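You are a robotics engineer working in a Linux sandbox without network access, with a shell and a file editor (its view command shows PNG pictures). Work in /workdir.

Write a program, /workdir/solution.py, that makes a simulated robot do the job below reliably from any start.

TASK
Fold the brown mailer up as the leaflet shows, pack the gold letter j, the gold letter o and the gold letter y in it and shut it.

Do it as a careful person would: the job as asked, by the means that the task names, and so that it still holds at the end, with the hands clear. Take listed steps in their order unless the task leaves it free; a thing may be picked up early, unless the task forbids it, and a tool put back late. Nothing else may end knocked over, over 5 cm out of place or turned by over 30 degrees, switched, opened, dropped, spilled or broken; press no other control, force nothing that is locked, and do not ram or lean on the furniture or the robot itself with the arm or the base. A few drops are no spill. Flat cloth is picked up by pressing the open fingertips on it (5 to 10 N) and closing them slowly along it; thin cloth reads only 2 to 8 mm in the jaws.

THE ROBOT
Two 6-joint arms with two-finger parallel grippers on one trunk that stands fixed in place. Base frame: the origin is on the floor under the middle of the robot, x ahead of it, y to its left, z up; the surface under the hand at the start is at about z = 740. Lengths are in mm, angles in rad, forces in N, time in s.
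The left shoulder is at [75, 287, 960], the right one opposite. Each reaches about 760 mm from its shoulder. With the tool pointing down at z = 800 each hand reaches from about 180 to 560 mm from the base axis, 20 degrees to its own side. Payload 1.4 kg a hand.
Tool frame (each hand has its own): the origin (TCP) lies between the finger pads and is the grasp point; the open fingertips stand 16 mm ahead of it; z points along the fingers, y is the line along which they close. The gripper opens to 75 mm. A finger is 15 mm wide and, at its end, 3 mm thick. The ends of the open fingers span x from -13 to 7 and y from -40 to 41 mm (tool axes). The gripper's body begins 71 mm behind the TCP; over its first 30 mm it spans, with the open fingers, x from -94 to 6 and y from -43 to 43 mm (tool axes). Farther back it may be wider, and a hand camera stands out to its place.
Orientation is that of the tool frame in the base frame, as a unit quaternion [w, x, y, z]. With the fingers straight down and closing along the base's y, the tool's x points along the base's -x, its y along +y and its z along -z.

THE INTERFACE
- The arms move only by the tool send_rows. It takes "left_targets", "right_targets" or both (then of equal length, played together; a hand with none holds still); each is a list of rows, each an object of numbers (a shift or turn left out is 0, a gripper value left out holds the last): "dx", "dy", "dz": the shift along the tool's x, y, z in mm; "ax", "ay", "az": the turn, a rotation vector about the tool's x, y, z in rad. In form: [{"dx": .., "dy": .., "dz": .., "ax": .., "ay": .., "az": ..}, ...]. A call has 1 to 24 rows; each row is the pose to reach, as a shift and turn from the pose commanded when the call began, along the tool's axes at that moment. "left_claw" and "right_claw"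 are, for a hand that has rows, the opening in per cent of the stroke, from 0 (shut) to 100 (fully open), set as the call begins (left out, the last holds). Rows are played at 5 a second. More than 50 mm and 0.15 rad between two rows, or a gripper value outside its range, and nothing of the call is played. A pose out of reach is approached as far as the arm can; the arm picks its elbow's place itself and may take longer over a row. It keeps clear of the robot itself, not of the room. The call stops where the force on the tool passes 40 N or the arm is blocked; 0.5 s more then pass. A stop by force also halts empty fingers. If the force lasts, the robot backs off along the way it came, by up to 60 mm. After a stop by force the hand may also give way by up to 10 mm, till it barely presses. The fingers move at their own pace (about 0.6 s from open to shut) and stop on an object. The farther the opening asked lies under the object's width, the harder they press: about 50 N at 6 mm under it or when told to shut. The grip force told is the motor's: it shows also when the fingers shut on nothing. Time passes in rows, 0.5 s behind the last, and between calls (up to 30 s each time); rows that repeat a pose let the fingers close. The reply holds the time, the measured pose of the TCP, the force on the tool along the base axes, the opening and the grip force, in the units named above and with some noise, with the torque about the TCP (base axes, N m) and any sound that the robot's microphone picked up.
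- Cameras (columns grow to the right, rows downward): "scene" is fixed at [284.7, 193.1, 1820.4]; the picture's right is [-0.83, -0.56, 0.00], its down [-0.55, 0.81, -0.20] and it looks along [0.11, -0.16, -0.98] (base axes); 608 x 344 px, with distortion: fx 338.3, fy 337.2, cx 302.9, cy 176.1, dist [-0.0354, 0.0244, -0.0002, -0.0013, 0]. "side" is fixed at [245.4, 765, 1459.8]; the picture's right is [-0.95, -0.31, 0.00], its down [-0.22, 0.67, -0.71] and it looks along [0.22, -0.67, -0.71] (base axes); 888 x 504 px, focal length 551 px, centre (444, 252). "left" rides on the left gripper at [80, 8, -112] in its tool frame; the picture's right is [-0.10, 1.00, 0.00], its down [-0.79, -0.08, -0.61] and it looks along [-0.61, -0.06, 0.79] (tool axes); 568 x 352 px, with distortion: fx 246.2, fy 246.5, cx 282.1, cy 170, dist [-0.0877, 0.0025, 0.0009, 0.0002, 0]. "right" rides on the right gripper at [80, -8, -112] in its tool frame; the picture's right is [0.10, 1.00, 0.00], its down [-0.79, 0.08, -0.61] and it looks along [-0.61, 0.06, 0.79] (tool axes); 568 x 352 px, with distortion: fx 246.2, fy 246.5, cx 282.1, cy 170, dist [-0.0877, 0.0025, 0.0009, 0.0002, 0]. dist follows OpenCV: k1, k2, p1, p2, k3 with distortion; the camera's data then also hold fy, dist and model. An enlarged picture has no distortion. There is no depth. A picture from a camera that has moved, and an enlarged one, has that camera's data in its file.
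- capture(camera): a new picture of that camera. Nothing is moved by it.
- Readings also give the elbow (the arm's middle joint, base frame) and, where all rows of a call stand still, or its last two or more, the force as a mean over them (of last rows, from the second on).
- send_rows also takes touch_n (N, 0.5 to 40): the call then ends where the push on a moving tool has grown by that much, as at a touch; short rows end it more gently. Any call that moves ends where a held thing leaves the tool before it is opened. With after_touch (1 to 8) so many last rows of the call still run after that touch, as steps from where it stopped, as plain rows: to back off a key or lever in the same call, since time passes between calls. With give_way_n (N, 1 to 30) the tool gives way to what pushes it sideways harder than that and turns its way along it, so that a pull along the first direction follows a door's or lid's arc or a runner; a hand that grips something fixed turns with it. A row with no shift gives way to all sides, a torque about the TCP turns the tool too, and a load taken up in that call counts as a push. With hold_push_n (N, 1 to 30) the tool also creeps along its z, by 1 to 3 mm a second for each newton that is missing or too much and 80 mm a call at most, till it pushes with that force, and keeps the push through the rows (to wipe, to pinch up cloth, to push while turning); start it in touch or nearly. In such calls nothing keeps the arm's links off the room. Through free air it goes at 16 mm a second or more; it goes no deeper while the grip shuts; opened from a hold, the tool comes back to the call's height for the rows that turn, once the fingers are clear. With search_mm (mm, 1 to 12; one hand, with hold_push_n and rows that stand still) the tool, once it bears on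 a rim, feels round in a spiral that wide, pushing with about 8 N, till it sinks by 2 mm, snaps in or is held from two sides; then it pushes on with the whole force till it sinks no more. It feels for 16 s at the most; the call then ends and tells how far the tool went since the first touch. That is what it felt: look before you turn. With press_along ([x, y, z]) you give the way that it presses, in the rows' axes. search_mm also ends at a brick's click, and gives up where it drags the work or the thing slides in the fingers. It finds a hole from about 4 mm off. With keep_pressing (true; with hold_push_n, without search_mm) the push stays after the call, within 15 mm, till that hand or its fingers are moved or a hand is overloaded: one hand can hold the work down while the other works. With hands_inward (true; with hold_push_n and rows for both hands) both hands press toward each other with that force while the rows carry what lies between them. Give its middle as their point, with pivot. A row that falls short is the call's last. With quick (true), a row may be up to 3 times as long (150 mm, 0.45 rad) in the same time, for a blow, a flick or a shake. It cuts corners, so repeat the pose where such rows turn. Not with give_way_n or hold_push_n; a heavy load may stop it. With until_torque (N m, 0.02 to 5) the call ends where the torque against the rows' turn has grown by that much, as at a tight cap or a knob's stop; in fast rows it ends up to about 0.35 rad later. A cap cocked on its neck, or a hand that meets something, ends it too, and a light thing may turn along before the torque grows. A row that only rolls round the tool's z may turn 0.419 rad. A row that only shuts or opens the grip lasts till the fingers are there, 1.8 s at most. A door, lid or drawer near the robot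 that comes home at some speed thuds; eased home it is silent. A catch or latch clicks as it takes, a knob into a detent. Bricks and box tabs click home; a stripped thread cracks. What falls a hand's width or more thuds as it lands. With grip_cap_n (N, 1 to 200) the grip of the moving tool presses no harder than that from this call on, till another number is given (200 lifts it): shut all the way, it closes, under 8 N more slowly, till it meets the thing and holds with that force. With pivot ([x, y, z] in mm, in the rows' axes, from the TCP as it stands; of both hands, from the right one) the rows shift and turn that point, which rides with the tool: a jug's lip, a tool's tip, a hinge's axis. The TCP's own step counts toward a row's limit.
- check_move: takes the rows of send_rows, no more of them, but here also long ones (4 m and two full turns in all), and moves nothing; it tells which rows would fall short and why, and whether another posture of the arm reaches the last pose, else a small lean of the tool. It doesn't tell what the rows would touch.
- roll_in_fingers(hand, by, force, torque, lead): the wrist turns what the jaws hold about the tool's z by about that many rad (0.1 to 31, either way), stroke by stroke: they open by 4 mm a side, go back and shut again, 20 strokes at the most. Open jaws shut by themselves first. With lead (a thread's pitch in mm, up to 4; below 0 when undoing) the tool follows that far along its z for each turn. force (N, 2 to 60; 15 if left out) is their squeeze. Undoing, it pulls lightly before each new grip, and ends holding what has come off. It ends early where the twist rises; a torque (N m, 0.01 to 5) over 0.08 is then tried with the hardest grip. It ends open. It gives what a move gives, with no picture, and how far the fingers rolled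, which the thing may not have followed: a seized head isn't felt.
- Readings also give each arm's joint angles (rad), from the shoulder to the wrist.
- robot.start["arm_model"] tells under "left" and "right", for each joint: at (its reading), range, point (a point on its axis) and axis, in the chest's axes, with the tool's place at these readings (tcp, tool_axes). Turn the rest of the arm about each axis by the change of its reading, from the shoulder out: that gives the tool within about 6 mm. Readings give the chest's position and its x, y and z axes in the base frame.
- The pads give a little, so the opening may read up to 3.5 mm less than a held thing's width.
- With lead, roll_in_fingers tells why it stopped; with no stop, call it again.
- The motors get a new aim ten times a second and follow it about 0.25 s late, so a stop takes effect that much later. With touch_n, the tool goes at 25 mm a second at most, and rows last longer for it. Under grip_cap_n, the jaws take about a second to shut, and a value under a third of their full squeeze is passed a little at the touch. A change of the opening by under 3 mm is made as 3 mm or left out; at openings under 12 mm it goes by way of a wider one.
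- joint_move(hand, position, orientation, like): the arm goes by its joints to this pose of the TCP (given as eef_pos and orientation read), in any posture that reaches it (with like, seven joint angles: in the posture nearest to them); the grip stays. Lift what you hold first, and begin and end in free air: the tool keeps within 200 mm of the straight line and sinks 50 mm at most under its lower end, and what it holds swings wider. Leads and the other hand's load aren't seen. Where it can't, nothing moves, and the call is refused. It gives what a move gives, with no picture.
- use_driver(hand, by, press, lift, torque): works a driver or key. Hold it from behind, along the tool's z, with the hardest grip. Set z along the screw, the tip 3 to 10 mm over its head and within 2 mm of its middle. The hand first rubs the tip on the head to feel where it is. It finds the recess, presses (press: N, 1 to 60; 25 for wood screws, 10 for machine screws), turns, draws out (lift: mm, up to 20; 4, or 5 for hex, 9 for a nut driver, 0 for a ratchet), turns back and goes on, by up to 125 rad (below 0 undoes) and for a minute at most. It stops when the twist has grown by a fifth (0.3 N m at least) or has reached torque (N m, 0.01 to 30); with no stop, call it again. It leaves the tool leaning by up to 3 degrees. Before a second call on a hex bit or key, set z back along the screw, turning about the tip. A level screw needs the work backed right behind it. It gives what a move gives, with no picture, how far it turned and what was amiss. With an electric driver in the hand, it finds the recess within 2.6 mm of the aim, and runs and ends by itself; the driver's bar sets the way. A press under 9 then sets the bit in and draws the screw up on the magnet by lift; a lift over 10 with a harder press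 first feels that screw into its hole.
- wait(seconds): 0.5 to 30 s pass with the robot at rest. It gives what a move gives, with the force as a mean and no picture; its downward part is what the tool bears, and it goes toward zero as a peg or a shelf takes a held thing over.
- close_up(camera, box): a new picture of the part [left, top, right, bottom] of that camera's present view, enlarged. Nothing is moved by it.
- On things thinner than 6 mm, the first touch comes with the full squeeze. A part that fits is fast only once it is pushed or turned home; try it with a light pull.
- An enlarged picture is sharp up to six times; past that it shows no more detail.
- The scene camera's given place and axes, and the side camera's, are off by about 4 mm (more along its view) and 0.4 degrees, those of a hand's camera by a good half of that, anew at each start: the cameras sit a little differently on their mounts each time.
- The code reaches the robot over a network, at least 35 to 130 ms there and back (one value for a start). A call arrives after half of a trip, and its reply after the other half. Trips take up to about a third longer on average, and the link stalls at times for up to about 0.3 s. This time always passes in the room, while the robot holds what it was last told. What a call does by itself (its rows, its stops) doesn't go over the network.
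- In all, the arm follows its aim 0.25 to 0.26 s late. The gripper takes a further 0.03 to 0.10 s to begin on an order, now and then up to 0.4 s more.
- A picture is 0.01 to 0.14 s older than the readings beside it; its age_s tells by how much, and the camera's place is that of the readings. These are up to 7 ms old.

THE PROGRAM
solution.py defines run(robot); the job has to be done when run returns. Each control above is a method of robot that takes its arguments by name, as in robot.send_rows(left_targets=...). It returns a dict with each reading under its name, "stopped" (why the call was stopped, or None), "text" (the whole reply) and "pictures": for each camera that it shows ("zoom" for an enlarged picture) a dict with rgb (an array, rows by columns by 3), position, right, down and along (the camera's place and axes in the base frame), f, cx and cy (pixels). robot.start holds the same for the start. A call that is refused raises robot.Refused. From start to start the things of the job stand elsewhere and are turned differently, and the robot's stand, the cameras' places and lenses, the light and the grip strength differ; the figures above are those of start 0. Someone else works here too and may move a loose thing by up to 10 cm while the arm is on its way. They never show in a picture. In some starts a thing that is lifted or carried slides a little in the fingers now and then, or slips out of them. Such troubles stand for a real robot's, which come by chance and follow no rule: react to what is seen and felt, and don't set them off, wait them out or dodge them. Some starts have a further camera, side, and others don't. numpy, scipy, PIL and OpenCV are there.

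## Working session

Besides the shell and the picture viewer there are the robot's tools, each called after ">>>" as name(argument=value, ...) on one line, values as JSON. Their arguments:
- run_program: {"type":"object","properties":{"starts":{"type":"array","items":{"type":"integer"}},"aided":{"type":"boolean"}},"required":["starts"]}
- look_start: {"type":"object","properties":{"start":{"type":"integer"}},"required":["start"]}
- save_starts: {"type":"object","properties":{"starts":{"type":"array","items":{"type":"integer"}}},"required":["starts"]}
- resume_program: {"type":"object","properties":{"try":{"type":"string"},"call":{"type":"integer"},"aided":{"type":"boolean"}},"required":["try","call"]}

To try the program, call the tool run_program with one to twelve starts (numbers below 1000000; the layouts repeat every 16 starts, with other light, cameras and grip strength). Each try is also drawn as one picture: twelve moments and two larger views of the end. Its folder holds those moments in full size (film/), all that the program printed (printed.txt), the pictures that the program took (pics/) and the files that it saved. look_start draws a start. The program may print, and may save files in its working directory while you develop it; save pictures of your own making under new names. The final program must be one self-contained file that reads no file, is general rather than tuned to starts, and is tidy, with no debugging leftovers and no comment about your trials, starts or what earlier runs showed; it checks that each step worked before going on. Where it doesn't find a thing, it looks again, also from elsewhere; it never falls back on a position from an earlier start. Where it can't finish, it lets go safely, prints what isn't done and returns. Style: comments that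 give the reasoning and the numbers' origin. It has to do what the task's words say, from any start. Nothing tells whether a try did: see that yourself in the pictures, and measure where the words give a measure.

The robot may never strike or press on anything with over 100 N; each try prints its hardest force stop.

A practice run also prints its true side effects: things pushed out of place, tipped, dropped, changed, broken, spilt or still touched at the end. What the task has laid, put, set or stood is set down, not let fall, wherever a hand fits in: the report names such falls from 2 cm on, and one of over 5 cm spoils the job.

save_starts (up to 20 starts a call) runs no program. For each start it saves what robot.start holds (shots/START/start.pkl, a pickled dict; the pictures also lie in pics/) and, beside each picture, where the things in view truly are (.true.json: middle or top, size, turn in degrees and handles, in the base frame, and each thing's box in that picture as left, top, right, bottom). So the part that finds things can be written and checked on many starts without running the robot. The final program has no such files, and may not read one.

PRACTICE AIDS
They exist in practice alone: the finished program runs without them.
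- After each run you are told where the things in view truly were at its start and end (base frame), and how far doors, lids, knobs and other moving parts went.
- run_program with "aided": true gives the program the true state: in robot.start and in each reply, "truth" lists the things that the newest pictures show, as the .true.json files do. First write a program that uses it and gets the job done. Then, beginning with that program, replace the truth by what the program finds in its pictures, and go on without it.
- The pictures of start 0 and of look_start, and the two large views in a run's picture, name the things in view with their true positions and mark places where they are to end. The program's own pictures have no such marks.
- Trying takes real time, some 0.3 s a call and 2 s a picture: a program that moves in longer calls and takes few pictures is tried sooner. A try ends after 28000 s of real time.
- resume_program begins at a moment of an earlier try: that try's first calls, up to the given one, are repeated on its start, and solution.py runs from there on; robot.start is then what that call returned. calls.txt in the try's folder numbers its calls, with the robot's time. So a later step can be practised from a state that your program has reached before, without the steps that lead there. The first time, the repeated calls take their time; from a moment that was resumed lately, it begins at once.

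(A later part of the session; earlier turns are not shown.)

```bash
            at = Photo(whole, self.scene_error @ camera_pose(whole), self.casts["scene"]).pixels(points)
            size = np.array(whole["rgb"].shape[1::-1])
            box = np.r_[np.clip(at.min(0) - 14, 0, size - 28), np.clip(at.max(0) + 14, 28, size)]
            picture = self.robot.close_up(camera="scene", box=box.tolist())["pictures"]["zoom"]
        photo = Photo(picture, self.scene_error @ camera_pose(picture), self.casts["scene"])
        for arm in (self.left, self.right):
            photo.hide(arm_parts(arm.side, arm.read, arm.tool, arm.width))
        return photo

    def hand_photo(self, arm):
        self.hands.take(self.robot.wait(seconds=0.5))      # pictures are up to 0.14 s older than their pose
        picture = self.robot.capture(camera=arm.hand)["pictures"][arm.hand]
        photo = Photo(picture, arm.camera(picture), self.casts[arm.hand])
        photo.hide(finger_parts(arm.tool, arm.width))
        return photo

    def overviews(self):
        """Photos of the table with the arms parked: the scene camera's, and if need be each hand's from above."""
        self.park(self.left, self.right)
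        yield self.scene_photo()
        for arm in (self.right, self.left):
            self.travel(arm, inv(self.box) @ pose([300, 200 * arm.side, 1010], attitude(0, 14)), jaws=75)
            photo = self.hand_photo(arm)
            self.park(arm)
            yield photo

    def fit_mailer(self, box, names=(), spreads=(ON_TABLE,)):
        """Fit to a close-up of the place box.  The named panels may be at any angle.
        The other folded ones have 6 degrees of play, or 1.5 once they are locked; a raised lid has 3."""
        angles = dict(self.angles)
        states = (angles, {**angles, **dict.fromkeys(names, 0)})
        photo = self.scene_photo(np.concatenate([faces[0] for state in states for faces in edge_points(box, state)]))

        def fit(box):
            play = dict.fromkeys(("lid", "tuck", ("wing", 1), ("wing", -1)), 3) if angles.get("back", 0) > 45 else {}
            play.update({name: 1.5 if name in self.locked else 6 for name in angles})
            best = Fit(photo, box, angles, spreads[0], play)
            for spread in spreads[1:] * int(best.share < 0.96):
                best = better(best, Fit(photo, box, angles, spread, play))
            return best

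        if names:
            box = fit(box).box
            for name in names + names[:-1]:      # twice round, since one panel may hide another
                angles[name] = panel_angle(photo, box, angles, name, range(0, 105, 4))
        return fit(box)

    def find_mailer(self, names=(), spread=ON_TABLE, turns=range(-44, 45, 4)):
        """Seek it all over the table, with one camera after the other."""
        for photo in self.overviews():
            fit = self.fit_mailer(search_mailer(photo, self.box, self.angles, 300, turns), names, [spread])
            if fit.share > 0.7:
                return fit
        raise Unfinished("the mailer cannot be made out")

    def settle(self, fit):
        """Take the fitted place as the mailer's.  Gives how far that is from where it was thought to be."""
        before, self.box = self.box, station(*fit.box[:2, 3], heading_of(fit.box))
        self.note("look", fit=fit, before=before)  # DEV
        return gap(before, self.box)

    def with_walls(self, names):
        walls = ("back", "front", ("outer", 1), ("outer", -1))
        return names + tuple(name for name in walls if name in self.angles and name not in names)

    def look(self, *names):
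        """Follow the mailer, and the named panels, with the hands where they are.  Gives how far it has moved.
        Panels are asked for only while a hand holds the mailer."""
        fit = self.fit_mailer(self.box, names, [IN_PLACE] if names else [IN_PLACE, ON_TABLE])
        if fit.share < 0.8:      # a wall or flap may stand otherwise than was thought
            fit = better(fit, self.fit_mailer(self.box, self.with_walls(names), [IN_PLACE]))
        if fit.share < 0.8:      # or someone may have moved the mailer, by up to 100 mm
            elsewhere = search_mailer(self.scene_photo(), self.box, self.angles, 130, range(-44, 45, 4))
            fit = better(fit, self.fit_mailer(elsewhere, names))
        expect(fit.share > 0.55, "the mailer does not look as it should")
        self.angles.update({name: fit.angles[name] for name in names})
        return self.settle(fit)

    def survey(self, *names):
        """With the arms out of the way, measure the mailer's place and the angles of the named panels."""
        self.park(self.right, self.left)
        fit = self.fit_mailer(self.box, names)
        if fit.share < 0.75:
            fit = self.find_mailer(self.with_walls(names))
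        self.settle(fit)
        self.angles.update({name: fit.angles[name] for name in names})
        self.note("survey", *names)  # DEV

    def approach(self, arm, tool, jaws=None):
        """To a pose near the mailer, which may have been shifted meanwhile.
        Past 30 mm, the step's plan may no longer be in reach."""
        self.travel(arm, tool, jaws)
        shift = self.look()
        expect(shift <= 30, "the mailer has been moved")
        if shift > 4:
            self.go(arm, tool)

    def calibration_views(self, arm):
        """Seven poses that show much of the blank from 265 mm, and differ as widely as can be in the joints.
        The camera's line of sight is taken 20 degrees off the fingers, where they do not hide it."""
        photo = self.hand_photo(arm)
        edges = np.concatenate([faces[1] for faces in edge_points(self.box, {})])
        views = []
        for heading, lean, bank, u, v in itertools.product((-70, -45, -20, 5, 25), (-15, 0, 15, 30), (-15, 0, 15),
                                                           (0, 50, 100, 150), (-50, 30, 110, 190)):
            axes = attitude(heading * arm.side, lean, bank * arm.side)
            eye = apply(self.box, [u, v * arm.side, 0]) - 265 * axes @ [-0.35, 0, 0.94]
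            tool = pose(eye - axes @ arm.mount[:3, 3], axes)
            # Nearer to the robot than x = 200, the beam that carries the arms hides the blank's front.
            # The 85 mm of height leave room for the errors that are not yet known.
            if eye[0] > 200 and tool[2, 3] > TABLE + 85 and arm.margin(tool) > 0.12:
                photo.camera = tool @ arm.mount
                seen = sample(photo.clear, photo.pixels(edges)).mean()
                views += [(seen, inverse(arm.side, tool)[0], tool)] * int(seen > 0.2)
        views = sorted(views, key=lambda view: -view[0])[:max(len(views) * 2 // 3, 12)]
        chosen = views[:1]
        while 0 < len(chosen) < 7:
            chosen.append(max(views, key=lambda view: min(np.linalg.norm(view[1] - other[1]) for other in chosen)))
        return [view[2] for view in chosen]

    def calibrate(self, arm):
        """Fit the arm's errors to its camera's views of the flat blank.  Gives whether that worked: it takes
        five views, whose 30 numbers outweigh the 20 errors, and a blank that has lain still."""
        arm.sightings = []
        for tool in self.calibration_views(arm):
            with contextlib.suppress(Setback):      # a view from short of the pose serves as well
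                self.travel(arm, inv(self.box) @ tool)
            photo = self.hand_photo(arm)
            guesses = (self.box, search_mailer(photo, self.box, {}, 60, range(-12, 13, 3)))
            fit = max((Fit(photo, guess, {}, IN_HAND) for guess in guesses), key=lambda fit: fit.share)
            self.note("sighting", fit=fit, arm=arm)  # DEV
            if fit.share * fit.points > 55 and fit.share > 0.8:
                arm.add_sighting(photo, self.box, fit)
        before = self.box
        self.survey()
        return len(arm.sightings) >= 5 and gap(before, self.box) < 3

    def seen_angles(self, arm, tool, names, most):
        """The angles of the named panels, up to most degrees, by the hand's camera from tool."""
        self.travel(arm, tool, jaws=75)
        photo = self.hand_photo(arm)
        self.park(arm)
        angles = dict(self.angles)
        for name in names:
            angles[name] = panel_angle(photo, self.box, angles, name, range(0, most + 1, 2))
        fit = Fit(photo, self.box, angles, NEAR_HAND, {"lid": 3, "tuck": 3, **dict.fromkeys(names, 6)})
        self.note("angles %s %s %.2f %d" % ([angles[n] for n in names], [round(fit.angles[n]) for n in names], fit.share, fit.points), "lid", "tuck", *names)  # DEV
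        return {name: fit.angles[name] for name in names}

    def find_letters(self, names):
        """The letters outside the mailer; looks from elsewhere till all of names are among them."""
        grid = level_grid(np.array([450, -50, BOARD + 12]), 480, 3)      # all that the arms can reach
        in_box = (np.abs(apply(inv(self.box), grid)[..., :2]) < [WALL_U + 5, SIDE_V + 5]).all(2)
        on_table = ~in_box & (np.abs(grid[..., 0] - 450) < 330)
        for by_hand, photo in enumerate(self.overviews()):
            gold = (sample(photo.gold, photo.pixels(grid)) > 0.5) & on_table
            _, labels, stats, _ = cv2.connectedComponentsWithStats(cv2.dilate(gold.astype(np.uint8), np.ones((3, 3))))
            areas = stats[:, cv2.CC_STAT_AREA] * 9      # a letter with its margin covers 1500 to 3000 square mm
            spots = [np.r_[grid[labels == k].mean(0)[:2], BOARD] for k in np.argsort(np.abs(areas - 2200))[:5]
                     if 700 < areas[k] < 9000]
            views = [(photo if by_hand else self.scene_photo(level_grid(spot, 45, 45).reshape(-1, 3)), spot)
                     for spot in spots]
            found = read_letters(views, 40, 0.7)
            # A letter may have been moved off the board.  That is half as bright as the table, a shadow two thirds.
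            grey, clear = (sample(layer, photo.pixels(grid)) for layer in (photo.grey, photo.clear))
            for letter in found.values():
                dark = grey < 0.62 * np.percentile(grey[on_table & (clear > 0.9)], 60)
                around = (np.abs(np.linalg.norm(grid - letter.place[:3, 3], axis=2) - 40) < 6) & (clear > 0.9)
                letter.place[2, 3] = TABLE if around.any() and dark[around].mean() <= 0.1 else BOARD
                self.note("dark %.2f" % dark[around].mean())  # DEV
            self.note("letters", found=found)  # DEV
            if all(name in found for name in names):
                break
        return found

    def see_letter(self, arm, letter):
        """Its place by the hand's camera, which leaves out most of the arm's errors."""
        seen = search_letter(self.hand_photo(arm), letter, 24, 24)
        self.note("seen", found={"b": seen}, arm=arm)  # DEV
        return seen

    def look_inside(self):
        """The letters on the mailer's floor.  The camera is over the left wall, 290 mm up, and sees past all four."""
        self.park(self.right)
        self.approach(self.left, pose([-12, -10, 178], attitude(-90, -10)), jaws=75)
        photo = self.hand_photo(self.left)
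        found = read_letters([(photo, apply(self.box, [0, v, CARD])) for v in (-50, 0, 50)], 36, 0.55)
        self.note("inside", found=found)  # DEV
        self.park(self.left)
        return found

E
```

```text
(no output)
```

```bash
cd /workdir/dev && wc -l k*.py && cat k8_fold.py
```

```text
   173 k1_geom.py
   126 k2_model.py
   188 k3_vision.py
   287 k4_arm.py
   203 k5_letters.py
   142 k6_work.py
   224 k7_look.py
   462 k8_fold.py
   351 k9_job.py
  2156 total
from k7_look import *  # DEV


def flap(side):
    return ("outer", side), ("rim", side), ("inner", side)


class Folding(Looking):
    """The folds.  Paths follow the panels' arcs about their creases."""

    def hold_down(self, arm, point, banks=(40, 25, 10)):
        def plan(choice):
            tool = tip_at(point, attitude(0, choice[0], -arm.side * choice[1]), x=5 * np.sign(choice[0]))
            return [up(tool, 70), up(tool, 8), self.bearing(arm, up(tool, 2), 12)]

        path = plan(self.choose(arm, [(lean, bank) for bank in banks for lean in (10, 22, 34, 0, -12, 44)], plan))
        self.approach(arm, path[0], jaws=0)
        self.go(arm, path[1:])
        self.note("hold")  # DEV

    def straddle(self, name):
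        """Lift a panel that lies flat.  One fingertip, the foot, stands on the card short of the crease; the other
        is closed against the panel's end, which then rises with it by friction as the hand turns about the foot."""
        arm, side = self.left, name[1]
        u, length, turn = {"back ear": (90, EAR_END - EAR_V, 45), "front ear": (-82, EAR_END - EAR_V, 45),
                           "inner": (-20 if side == 1 else 0, SIDE_END - INNER_V, 48)}[name[0]]
        end, opening = abs(PANELS[name][1][1]) + length, min(length + 12, 75)
        foot = np.array([u, side * (end - opening), CARD])

        def plan(lean, deeper=0.5, inward=4.0):
            """The foot bears 20 N, so that the 7.5 N of the jaws do not drag it along.  The arm adds some newtons
            toward the panel's end, or its own friction would take most of the jaws' force away from there."""
            axes = attitude(0, lean, -side * np.degrees((CARD + deeper) / opening))
            tool = tip_at([u, side * end, -deeper], axes, x=6 * np.sign(lean), y=side * opening / 2)
            near = [shifted(tool, [0, side * out, z]) for out, z in ((12, 70), (12, 8), (12, -1), (-3, -1))]
            # The first degrees go slowly: the jaws take up their slack once the table no longer drags on the finger.
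            turns = [(a, 20) for a in (0, 1, 2, 3, 4.5, 7, 15, 25, 35, turn)] + [(0.6 * turn, 7)]
            return near + [self.bearing(arm, hinge(foot, side * U, a * DEG) @ shifted(tool, -side * V), newtons, foot,
                                        -side * inward / 20 * V) for a, newtons in turns]

        lean = self.choose(arm, (15, 22, 30, 38, 8, 0, -8), plan)
        for deeper, inward in ((0.5, 4), (1.5, 6), (-0.3, 6)):
            path = plan(lean, deeper, inward)
            self.approach(arm, path[0], jaws=opening)
            self.reach(arm, path[1:4], 50)
            self.note("tips", name)  # DEV
            self.go(arm, path[4], 40)
            self.note("tips", name)  # DEV
            self.go(arm, path[4], jaws=0, grip_cap_n=7.5, rest=1)
            self.note("tips", name)  # DEV
            self.go(arm, path[5:-1], 70)
            self.note("raised", name)  # DEV
            lifted = arm.width > 0.6 * length
            self.go(arm, path[-1] if lifted else up(self.where(arm), 10))
            self.go(arm, inv(self.box) @ arm.aim, jaws=75, grip_cap_n=200, rest=1)
            self.go(arm, [up(self.where(arm), 8), up(self.where(arm), 30)])
            if lifted:
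                self.travel(arm, up(path[0], 15))
                self.angles[name] = 20
                return
        raise Setback("a panel's end slips from the finger")

    def fold_ear(self, arm, name):
        side = name[1]
        u = 88 if name[0] == "back ear" else -84

        def plan(choice):
            lean, bank, end_bank = choice

            def finger(angle, radius, below, up_finger=0):
                axes = attitude(0, lean, -side * np.interp(angle, (60, 130), (bank, end_bank)))
                point = apply(crease_turn(name, angle), [u, side * (EAR_V + radius), CARD / 2 - below])
                return tip_at(point + up_finger * axes[:, 2], axes)

            scoop = [finger(a, EAR_END - EAR_V, 0, 12) for a in (18, 27, 36, 45, 55)]
            beside = shifted(scoop[0], [0, side * 18, 0])
            return ([up(beside, 70), beside] + scoop
                    + [finger(a, 45, 4.5) for a in (75, 100, 120, 140, 160, 172, 183, 160, 135, 110, 85, 70)]
                    + [up(finger(70, 52, 4.5), 50)])

        path = plan(self.choose(arm, [(lean, *banks) for banks in ((22, 0), (12, -10), (40, 40))
                                      for lean in (15, 25, 35, 5, -5)], plan))
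        self.approach(arm, path[0], jaws=0)
        self.go(arm, path[1:7], 70)
        self.note("scooped", name)  # DEV
        self.go(arm, path[7:14], 80, rest=1)
        self.note("over", name)  # DEV
        self.go(arm, path[14:], 100)
        self.angles[name] = 89
        self.note("free", name)  # DEV

    def ear_grip(self, name, wall_angle, lean, reach=(44, 48)):
        """Tool pose with the jaws on a standing ear."""
        wall = PANELS[name][0]
        u = WALL_U + reach[0]
        point = apply(crease_turn(wall, wall_angle), [u if wall == "back" else -u, name[1] * EAR_V, reach[1]])
        return pose(point, attitude(0, lean))

    def slide(self, arm, tool, goal):
        """Carry the mailer over the table, gripped at tool, until its frame is at goal."""
        start = self.box
        self.hands.move(arm, [between(start, goal, k) @ tool for k in np.linspace(0, 1, 6)[1:]], 70, rest=1)
        self.box = goal

    def pinch(self, arm, tool, above):
        self.approach(arm, above, jaws=34)
        self.go(arm, tool, 100)
        self.go(arm, tool, jaws=0, grip_cap_n=40, rest=1)
        self.note("pinch")  # DEV
        expect(arm.width > 1, "the fingers missed the card")

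    def let_go(self, arm, height=75):
        self.go(arm, self.where(arm), jaws=30, grip_cap_n=200)
        self.lift_off(arm, height)

    def raise_wall(self, wall, enough, most):
        """Pinch the wall's left ear and turn the hand with it about the crease.  The wrist has 50 to 60 degrees
        for that; each stroke leaves the wall higher, and the last one keeps hold of it."""
        arm, way = self.left, 1 if wall == "back" else -1

        def turned(grip, start, end):
            """The crease's spring would lift the floor off the table, so the hand also bears down."""
            return [self.bearing(arm, crease_turn(wall, a - start) @ grip, np.interp(a, (15, 50), (0, 4)),
                                 np.array([way * WALL_U, EAR_V, 0])) for a in np.linspace(start, end, 6)]

        def last_lean(angle):
            return np.interp(angle, (50, 90), (48, 56) if wall == "back" else (-44, -26))

        for _ in range(8):
            start = min(self.angles.get(wall, 0), most - 16)

            def plan(choice):
                lean, turn = choice
                grip = self.ear_grip((wall + " ear", 1), start, lean, (54, 34))
                above = pose(grip[:3, 3] + [0, 0, 50], attitude(0, lean + 8 * way))
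                return [above] + [crease_turn(wall, a) @ grip for a in np.linspace(0, turn, 4)]

            choices = [(last_lean(start + turn) - way * (turn + spare), turn)
                       for turn in np.arange(min(most - start, 72), 15, -3) for spare in (0, 4, 8, 12)]
            lean, turn = self.choose(arm, choices, plan, 0.05)
            above, grip, *_, high = plan((lean, turn))
            self.pinch(arm, grip, above)
            self.go(arm, turned(grip, start, start + turn)[1:], 60, rest=1)
            expect(arm.width > 1, "the ear slipped from the fingers")
            top = self.angles[wall] = start + turn
            self.note("wall %d+%d lean %d" % (start, turn, lean), "box", wall, "lid", (wall + " ear", 1))  # DEV
            self.look(wall)
            self.note("  seen %.0f" % self.angles[wall])  # DEV
            if self.angles[wall] < top - 6:      # the ear has turned in the fingers
                top = self.angles[wall]
            self.angles[wall] = top
            if top >= enough:
                return
            rest = self.angles[wall] = 0.6 * (top - 15) - (7 if wall == "back" else 1)
            self.go(arm, [crease_turn(wall, a - top) @ high for a in np.linspace(top, rest, 5)[1:]], 70)
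            self.let_go(arm, 50)
        raise Setback(f"the {wall} wall could not be raised")

    def flap_point(self, side, angles, along, below):
        """A point on the side flap's inner wall, at a distance along it from its crease."""
        place = panel_poses(dict(zip((("outer", side), ("rim", side), ("inner", side)), angles)))["inner", side]
        return apply(place, [0, side * (INNER_V + along), CARD / 2 - below])

    def raise_flap(self, arm, peak):
        side = arm.side
        start, rest = self.angles.get(("outer", side), 0), 0.6 * (peak - 15) - 2

        def plan(lean):
            def finger(angles, along, below, up_finger=0):
                axes = attitude(0, lean, -side * 42)
                return tip_at(self.flap_point(side, angles, along, below) + up_finger * axes[:, 2], axes)

            scoop = [finger(np.add(a, (start, 0, 0)), 70, 0, 14) for a in ((0, 0, 15), (3, 1, 20), (10, 4, 24), (20, 8, 28))]
            beside = shifted(scoop[0], [0, side * 28, 0])
            push = [finger((a, 8, 33), 55, 4.5) for a in np.linspace(start + 35, peak, 4)]
            back = [finger(a, 52, 4.5) for a in ((peak - 20, 10, 28), (rest + 3, 4, 22), (rest - 8, 0, 18))]
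            return [up(beside, 70), beside] + scoop + push + back + [shifted(back[-1], [0, side * 45, 20]),
                                                                     shifted(back[-1], [0, side * 45, 80])]

        path = plan(self.choose(arm, (10, 20, 30, 0), plan))
        self.approach(arm, path[0], jaws=0)
        self.go(arm, path[1:6], 70)
        self.note("scooped", *[(n, side) for n in ("outer", "rim", "inner")])  # DEV
        self.go(arm, path[6:10], 90)
        self.note("flap up", "box", *[(n, side) for n in ("outer", "rim", "inner")])  # DEV
        self.go(arm, path[10:], 120)
        self.angles.update({("outer", side): rest, ("rim", side): 1, ("inner", side): 22})
        self.note("free", *[(n, side) for n in ("outer", "rim", "inner")])  # DEV

    def prop_walls(self):
        """The left hand raises each wall in turn; the right hand's fingers take it over, lying across its ear."""
        holder, helper = self.right, self.left
        axes = attitude(-90, -38)
        edge = np.array([-27, 0, -1])

        def finger(angle, tilt, newtons):
            spot = apply(crease_turn("front", angle), [-WALL_U - 70.9, -EAR_V, 29])
            tool = hinge(spot, V, -tilt * DEG) @ pose(spot - axes @ (edge + [0, -33.5, 0]), axes)
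            return self.bearing(holder, tool, newtons, spot + [0 if tilt else 33, 0, 0], 0.15 * U if tilt else 0 * U)

        def check_hold(tilt):
            expect(gap(self.where(holder), finger(90, tilt, 0), 0) < 18, "a wall has slipped from under the finger")

        self.raise_wall("front", 85, 92)
        angle = self.angles["front"]
        self.travel(holder, up(finger(angle, 10, 0), 45), jaws=62)
        self.go(holder, [up(finger(angle, 10, 0), 10), finger(angle, 10, 4), finger(90, 10, 12)], 50, rest=1)
        self.note("front held", "box", "front", ("front ear", -1))  # DEV
        self.let_go(helper, 50)
        self.go(holder, finger(92, 10, 12), 40, rest=1)
        self.angles["front"] = 90
        self.note("front up %.0f" % gap(self.where(holder), finger(90, 10, 0), 0), "box", "front", ("front ear", -1))  # DEV
        check_hold(10)
        self.raise_wall("back", 85, 89)      # past 90 degrees, the lid's wing stands in the side flap's way
        self.go(holder, shifted(finger(92, 0, 18), -2 * U), 30, rest=1)
        for _ in range(3):
            for _ in range(2):      # the hand settles on both ears alike when it is commanded from where it has got to
                here = self.where(holder)
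                self.go(holder, self.bearing(holder, here, 20, apply(here, edge) - 3 * U), 30, rest=1)
            self.note("both held %.0f" % gap(self.where(holder), finger(90, 0, 0), 0), "box", "front", "back", ("front ear", -1), ("back ear", -1))  # DEV
            self.let_go(helper, 100)
            self.go(helper, shifted(self.where(helper), [0, 150, 15]), 150)
            self.note("helper off", "box", "front", "back", "lid", ("front ear", 1), ("back ear", 1))  # DEV
            check_hold(0)
            self.look("back", "front")
            self.note("  seen %.0f %.0f" % (self.angles["front"], self.angles["back"]))  # DEV
            lower = min(("front", "back"), key=self.angles.get)
            if self.angles[lower] > 78:      # else the ear would stand higher than the rim that is to cover it
                return
            self.raise_wall(lower, 85, 89)
        raise Setback("the walls do not stay up")

    def wall_grip(self, side):
        """Tool pose with the jaws deep over a side wall."""
        return tip_at([-18, side * 95, 22], attitude(0, 16))

    def roll_flap(self, arm):
        """One fingertip raises the outer wall and then wipes the rest of the flap over its top.  Rim and inner wall
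        yield at nearly the same moment, to about 7 N at 25 mm.  Nearer, the fingertip catches in a crease;
        farther off, or sliding toward the creases, it bends the inner wall's alone."""
        side, rest = arm.side, self.angles["outer", arm.side]
        top = np.array([-22, side * SIDE_V, 76.5])

        def finger(spot, opening, bank, lean=16):
            return tip_at(spot, attitude(0, lean, -side * bank), y=-side * (opening / 2 + 1.5))

        def on_flap(angles, along, *hand):
            return finger(self.flap_point(side, angles, along, 1.5) + top[0] * U, *hand)

        def plan(lean):
            bank = min(62 - 0.4 * rest, 54)
            under = [on_flap((rest + a, 1, 21), along, 6, bank, lean)
                     for a, along in ((max(-18, 4 - rest), 78), (max(-8, 7 - rest), 52), (3, 20), (9, -8))]
            rise = [on_flap((a, 0, 0), -16, 6, np.interp(a, (45, 88), (bank, 28)), np.interp(a, (56, 75), (lean, 16)))
                    for a in np.linspace(rest + 14, 90, 5)]
            return [shifted(under[0], [0, side * 22, z]) for z in (100, 0)] + under + rise

        path = plan(self.choose(arm, (16, 8, 2), plan, 0.1))
        self.approach(arm, path[0], jaws=6)
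        self.go(arm, path[1:], 80)
        self.note("up", "box", *flap(side))  # DEV
        expect(gap(self.where(arm), path[-1], 0) < 20, "the flap does not come up")
        self.angles.update(dict(zip(flap(side), (90, 45, 45))))
        self.go(arm, [on_flap((90, 1, 21), -6, 44, 26)] * 3 + [on_flap((88, 0, 20), 22, 44, 24)], 50, jaws=44, rest=1)
        slack, angle = np.zeros(3), 0
        for _ in range(16):
            tip = (apply(self.where(arm), [0, -side * 23.5, FINGERTIP]) - top) * [0, -side, 1]
            radius, reached = np.linalg.norm(tip), np.degrees(np.arctan2(tip[1], tip[2]))
            self.note(" r %.1f phi %.0f" % (radius, reached), *flap(side))  # DEV
            if angle > 132:
                return
            angle = np.clip(reached + np.interp(radius, (16, 22), (6, 25)), 5, 138)
            turn = rx(side * angle * DEG)
            spot = top + turn @ [0, 0, np.clip(radius + 2.5, 25, 26 + angle / 10)]
            bank = np.interp(angle, (24, 57, 97, 138), (24, 20, 20, 14))
            newtons = np.interp(angle, (5, 24, 57, 97, 138), (1, 3, 6, 6, 4))
            slack = self.follow(arm, [(finger(spot, 44, bank), newtons * turn @ [0, -side, 0.45], spot, None)], slack=slack)
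        raise Setback("the flap does not roll over")

    def palm(self, arm, side, height, bank=0, newtons=0):
        """The pose with the jaws over a side wall and the palm so high over its rim.  With newtons, the pose
        to command for that press; the soft arm presses harder on a line that slants away from its shoulder."""
        tool = hinge(np.array([0, side * 95, 48]), U, side * bank * DEG) @ tip_at([17, side * 95, 15.5 + height], attitude(0, 32))
        spot = np.array([-32, side * 95, 79])
        slant = (spot - apply(inv(self.box), arm_root(arm.side))) * [1, 1, 0] / 1400
        return self.bearing(arm, tool, newtons, spot, slant)

    def press_rim(self, arm, side, bank, newtons, speed=40, **options):
        with contextlib.suppress(Setback):      # the jolt as the tabs snap in may pass the robot's force limit
            self.go(arm, self.palm(arm, side, -3, bank, newtons), speed, **{"rest": 1, **options})
        self.note("seat b%d N%d j%s" % (bank, newtons, options.get("jaws", "")), side)  # DEV

    def press_home(self, side):
        """The tabs click before they are right home.  The left arm, whose shoulder is nearer, can press hardest."""
        for bank in (5, -2, 4):
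            self.press_rim(self.left, side, bank, 31)

    def seat_tabs(self, arm):
        """The jaws clamp the double wall, 9 mm thick, which brings the tabs over their slots.  The palm presses on
        the rim, and the banked hand keeps the inner wall's foot in place while the jaws let it slide down."""
        side = arm.side
        self.go(arm, self.palm(arm, side, 7), 60, jaws=40, grip_cap_n=200, rest=1)
        for newtons in (21, 24, 26, 26):
            self.go(arm, self.palm(arm, side, 6), 40, jaws=14, rest=2)
            expect(gap(self.where(arm), self.palm(arm, side, 6), 0) < 22, "the hand does not get over the wall")
            self.go(arm, self.palm(arm, side, 4), 40, jaws=0, rest=3)
            expect(arm.width > 5, "the wall is not between the fingers")
            self.press_rim(arm, side, 0, 12)
            self.press_rim(arm, side, 14, newtons)
            self.press_rim(arm, side, 14, newtons, jaws=13, rest=2)
            for bank in (9, 5, 2):
                if self.hands.clicks < 2:
                    self.press_rim(arm, side, bank, newtons, 25)
            self.press_rim(arm, side, 2, newtons, jaws=17, rest=2)
            if self.hands.clicks >= 2:
                return
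        raise Setback("the tabs did not click")

    def roll_in(self, arm):
        if self.angles["outer", arm.side] < 75:
            self.roll_flap(arm)
        else:
            self.approach(arm, self.palm(arm, arm.side, 90), jaws=40)
        self.keep("roll%d" % arm.side)  # DEV
        self.seat_tabs(arm)
        self.angles.update(dict.fromkeys(flap(arm.side), 90))

    def hold_wall(self, goal):
        """The left hand takes the mailer by its finished wall and slides it to goal."""
        grip = self.wall_grip(1)
        self.approach(self.left, up(grip, 90), jaws=34)
        self.go(self.left, grip, rest=1)
        self.go(self.left, grip, jaws=0, grip_cap_n=40, rest=2)
        self.note("wall held", "box")  # DEV
        expect(5 < self.left.width < 15, "the fingers missed the wall")
        self.look()
        self.slide(self.left, self.where(self.left), goal)

    def leave_wall(self, arm, side):
        self.go(arm, self.where(arm), 60)
        self.go(arm, self.where(arm), jaws=26, grip_cap_n=200, rest=1)
        grip = shifted(self.wall_grip(side), V * (apply(self.where(arm), [0, 0, -20])[1] - side * 95))
        self.go(arm, grip, 50)
        self.go(arm, up(grip, 90), 150)

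    def lid_path(self, side):
        """From before the upright lid, past the tuck's side edge, to where the jaws lie on the lid itself."""
        return [tip_at([u, side * v, z], attitude(-side * 90, lean, side * bank))
                for u, v, z, lean, bank in ((5, 128, 215, 42, 12), (WALL_U, 108, 212, 42, 8), (WALL_U, 70, 198, 45, 3),
                                            (WALL_U, 52, 181, 45, 0))]

    def hold_lid(self, arm):
        path = self.lid_path(arm.side)
        self.approach(arm, path[0], jaws=44)
        self.go(arm, path[1:], 120)
        self.go(arm, path[-1], jaws=0, grip_cap_n=40, rest=2)
        self.note("lid held", "box", "lid", "tuck")  # DEV
        expect(arm.width > 1, "the fingers missed the lid")

    def release_lid(self, arm):
        self.go(arm, self.where(arm), 60)
        self.go(arm, self.where(arm), jaws=44, grip_cap_n=200, rest=1)
        self.go(arm, self.lid_path(arm.side)[::-1], 150)

    def fold_wing(self, arm):
        """The shut fingers push the wing over to 165 degrees, from where it springs back to a right angle.
        Its crease takes about 4 N at 46 mm."""
        side = arm.side

        def finger(bank, angle, gap=0.0, newtons=0.0):
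            axes = attitude(0, np.interp(angle, (0, 80, 165), (0, 12, 56)), -side * bank)
            place = panel_poses({"back": 90, ("wing", side): angle})["wing", side]
            normal = -place[:3, 2]
            spot = apply(place, [LID_U + 68, side * (WING_V + 46), -gap])
            return tip_at(spot + normal * (np.abs(normal @ axes[:, :2]) @ [6.5, 3]), axes), -newtons * normal, spot, None

        def plan(bank):
            behind = finger(bank, 0, 14)[0]
            back = [finger(bank, a)[0] for a in (176, 160, 140, 120, 100, 80)]
            return ([shifted(finger(bank, 60)[0], [35, side * 90, 20]), shifted(behind, [0, side * 45, 10]), behind]
                    + back + [shifted(back[-1], [-10, side * 70, 15])])

        bank = self.choose(arm, (45, 55, 35, 25), plan)
        path = plan(bank)
        self.approach(arm, path[0], jaws=0)
        self.go(arm, path[1:3], 120)
        slack = self.follow(arm, [finger(bank, a, 0, n) for a, n in ((5, 1), (30, 3), (55, 4), (80, 4))], 80)
        self.note("wing 80 %s" % slack.round(), "box", "lid", ("wing", side))  # DEV
        peak = 182 if ("wing", side) in self.angles else 169      # farther for a wing that has stayed short before
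        self.follow(arm, [finger(bank, a, 0, 4) for a in (105, 130, 152, peak, peak)], 80, slack)
        self.note("wing over %s" % slack.round(), "box", "lid", ("wing", side))  # DEV
        self.go(arm, path[4:], 100)
        self.angles["wing", side] = 89
        self.note("free", "box", "lid", ("wing", side))  # DEV

    def crease_tuck(self, arm):
        grip = tip_at([WALL_U, arm.side * 58, 233], attitude(-arm.side * 90, 70))

        def turned(lid, tuck, newtons):
            place = lid_places(lid, tuck)[1]
            return self.bearing(arm, place @ inv(lid_places(0, 0)[1]) @ grip, newtons, apply(place, [TUCK_U, 0, 0]))

        self.go(arm, self.where(arm), jaws=24, grip_cap_n=200, rest=1)
        self.go(arm, grip)
        self.go(arm, grip, jaws=0, grip_cap_n=40, rest=2)
        self.angles["tuck"] = 46
        with contextlib.suppress(Setback):      # a tuck that is a few degrees short serves as well
            self.go(arm, [turned(-4 * k, 102 * k, 6) for k in np.linspace(0, 1, 9)], 60, rest=1)
        self.note("tuck", "box", "lid", "tuck")  # DEV
        self.go(arm, [turned(-3, 85, 5), turned(-2, 65, 4), turned(0, 46, 0)], 90, rest=1)
        self.go(arm, self.where(arm), jaws=30, grip_cap_n=200, rest=1)
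        self.go(arm, shifted(self.where(arm), [0, arm.side * 60, 10]), 100)
        self.note("free", "box", "lid", "tuck")  # DEV

    def follow(self, arm, steps, speed=50.0, slack=np.zeros(3)):
        """steps: (tool, force on the work, its point, jaws).  What the hand falls short by is added to the next
        step, since the joints' friction and the card's stiffness are known only roughly."""
        for tool, force, point, jaws in steps:
            self.go(arm, shifted(self.bearing(arm, tool, 1, point, force + np.array([0, 0, 1])), slack), speed, jaws, rest=1)
            slack = np.clip(slack + 0.8 * (tool[:3, 3] - self.where(arm)[:3, 3]), -14, 14)
            if jaws: self.note("follow %s" % slack.round(), "box", "lid", "tuck")  # DEV
        return slack

    def reach(self, arm, tools, speed=90):
        self.follow(arm, [(tool, np.zeros(3), None, None) for tool in tools], speed)

    def shut_lid(self, arm):
        def contacts(lid, tuck):
            on_lid, on_tuck = lid_places(lid, tuck)
            return apply(on_lid, [TUCK_U - 36, 0, 0]), apply(on_tuck, [TUCK_U + 42, 0, 0])

        def finger(spot, front, opening, tilt, newtons, slant):
            """The front (+1) or the rear (-1) fingertip at a spot."""
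            tool = tip_at(spot, attitude(-arm.side * 90, 18, arm.side * tilt), x=7, y=-front * arm.side * opening / 2)
            return tool, newtons * np.array([np.sin(slant * DEG), 0, -np.cos(slant * DEG)]), spot, opening

        def astride(lid):
            rear, front = contacts(lid, 117)
            return finger(front, 1, np.linalg.norm(rear - front), np.degrees(np.arctan2(*(rear - front)[[2, 0]])), 4, 0)

        start = finger(contacts(0, self.angles["tuck"])[1], 1, 56, 14, 0, 0)[0]
        self.approach(arm, shifted(start, [0, arm.side * 110, 28]), jaws=56)
        self.go(arm, up(start, 28))
        slack = self.follow(arm, [(up(start, 8), np.zeros(3), None, None)])
        slack = self.follow(arm, [finger(contacts(lid, tuck)[1], 1, 56, *rest) for lid, tuck, *rest in (
            (3, 60, 14, 1.5, 0), (9, 76, 10, 3, 3), (12, 92, 4, 4.5, 10), (12, 106, -3, 5, 14), (12, 115, -9, 5, 16))], slack=slack)
        slack = self.follow(arm, [astride(lid) for lid in (13, 24, 36, 48, 57, 63, 67, 67)], slack=slack)
        self.angles.update(lid=67, tuck=105)
        self.follow(arm, [finger(contacts(lid, 0)[0], -1, opening, tilt, newtons, lid - 85) for lid, opening, tilt, newtons in (
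            (68, 49, 25, 4), (70, 70, 6, 5), (78, 70, 0, 6), (86, 70, 0, 7), (90, 70, 0, 14))], slack=slack)
        self.angles.update(lid=90, tuck=90)
        self.go(arm, [self.where(arm), up(self.where(arm), 15)], 25)
        self.lift_off(arm, 70)
        self.note("off", "box", "lid", "tuck")  # DEV

    def press_lid(self, arm):
        """For a lid whose tuck is in, but not right down."""
        tool = tip_at([-WALL_U + 25, 0, WALL_HEIGHT + CARD], attitude(0, 15))
        self.approach(arm, up(tool, 70), jaws=40)
        self.go(arm, [up(tool, 25), self.bearing(arm, tool, 18)], 40, rest=2)
        self.go(arm, [self.where(arm), up(self.where(arm), 15)], 25)
        self.lift_off(arm, 70)
```

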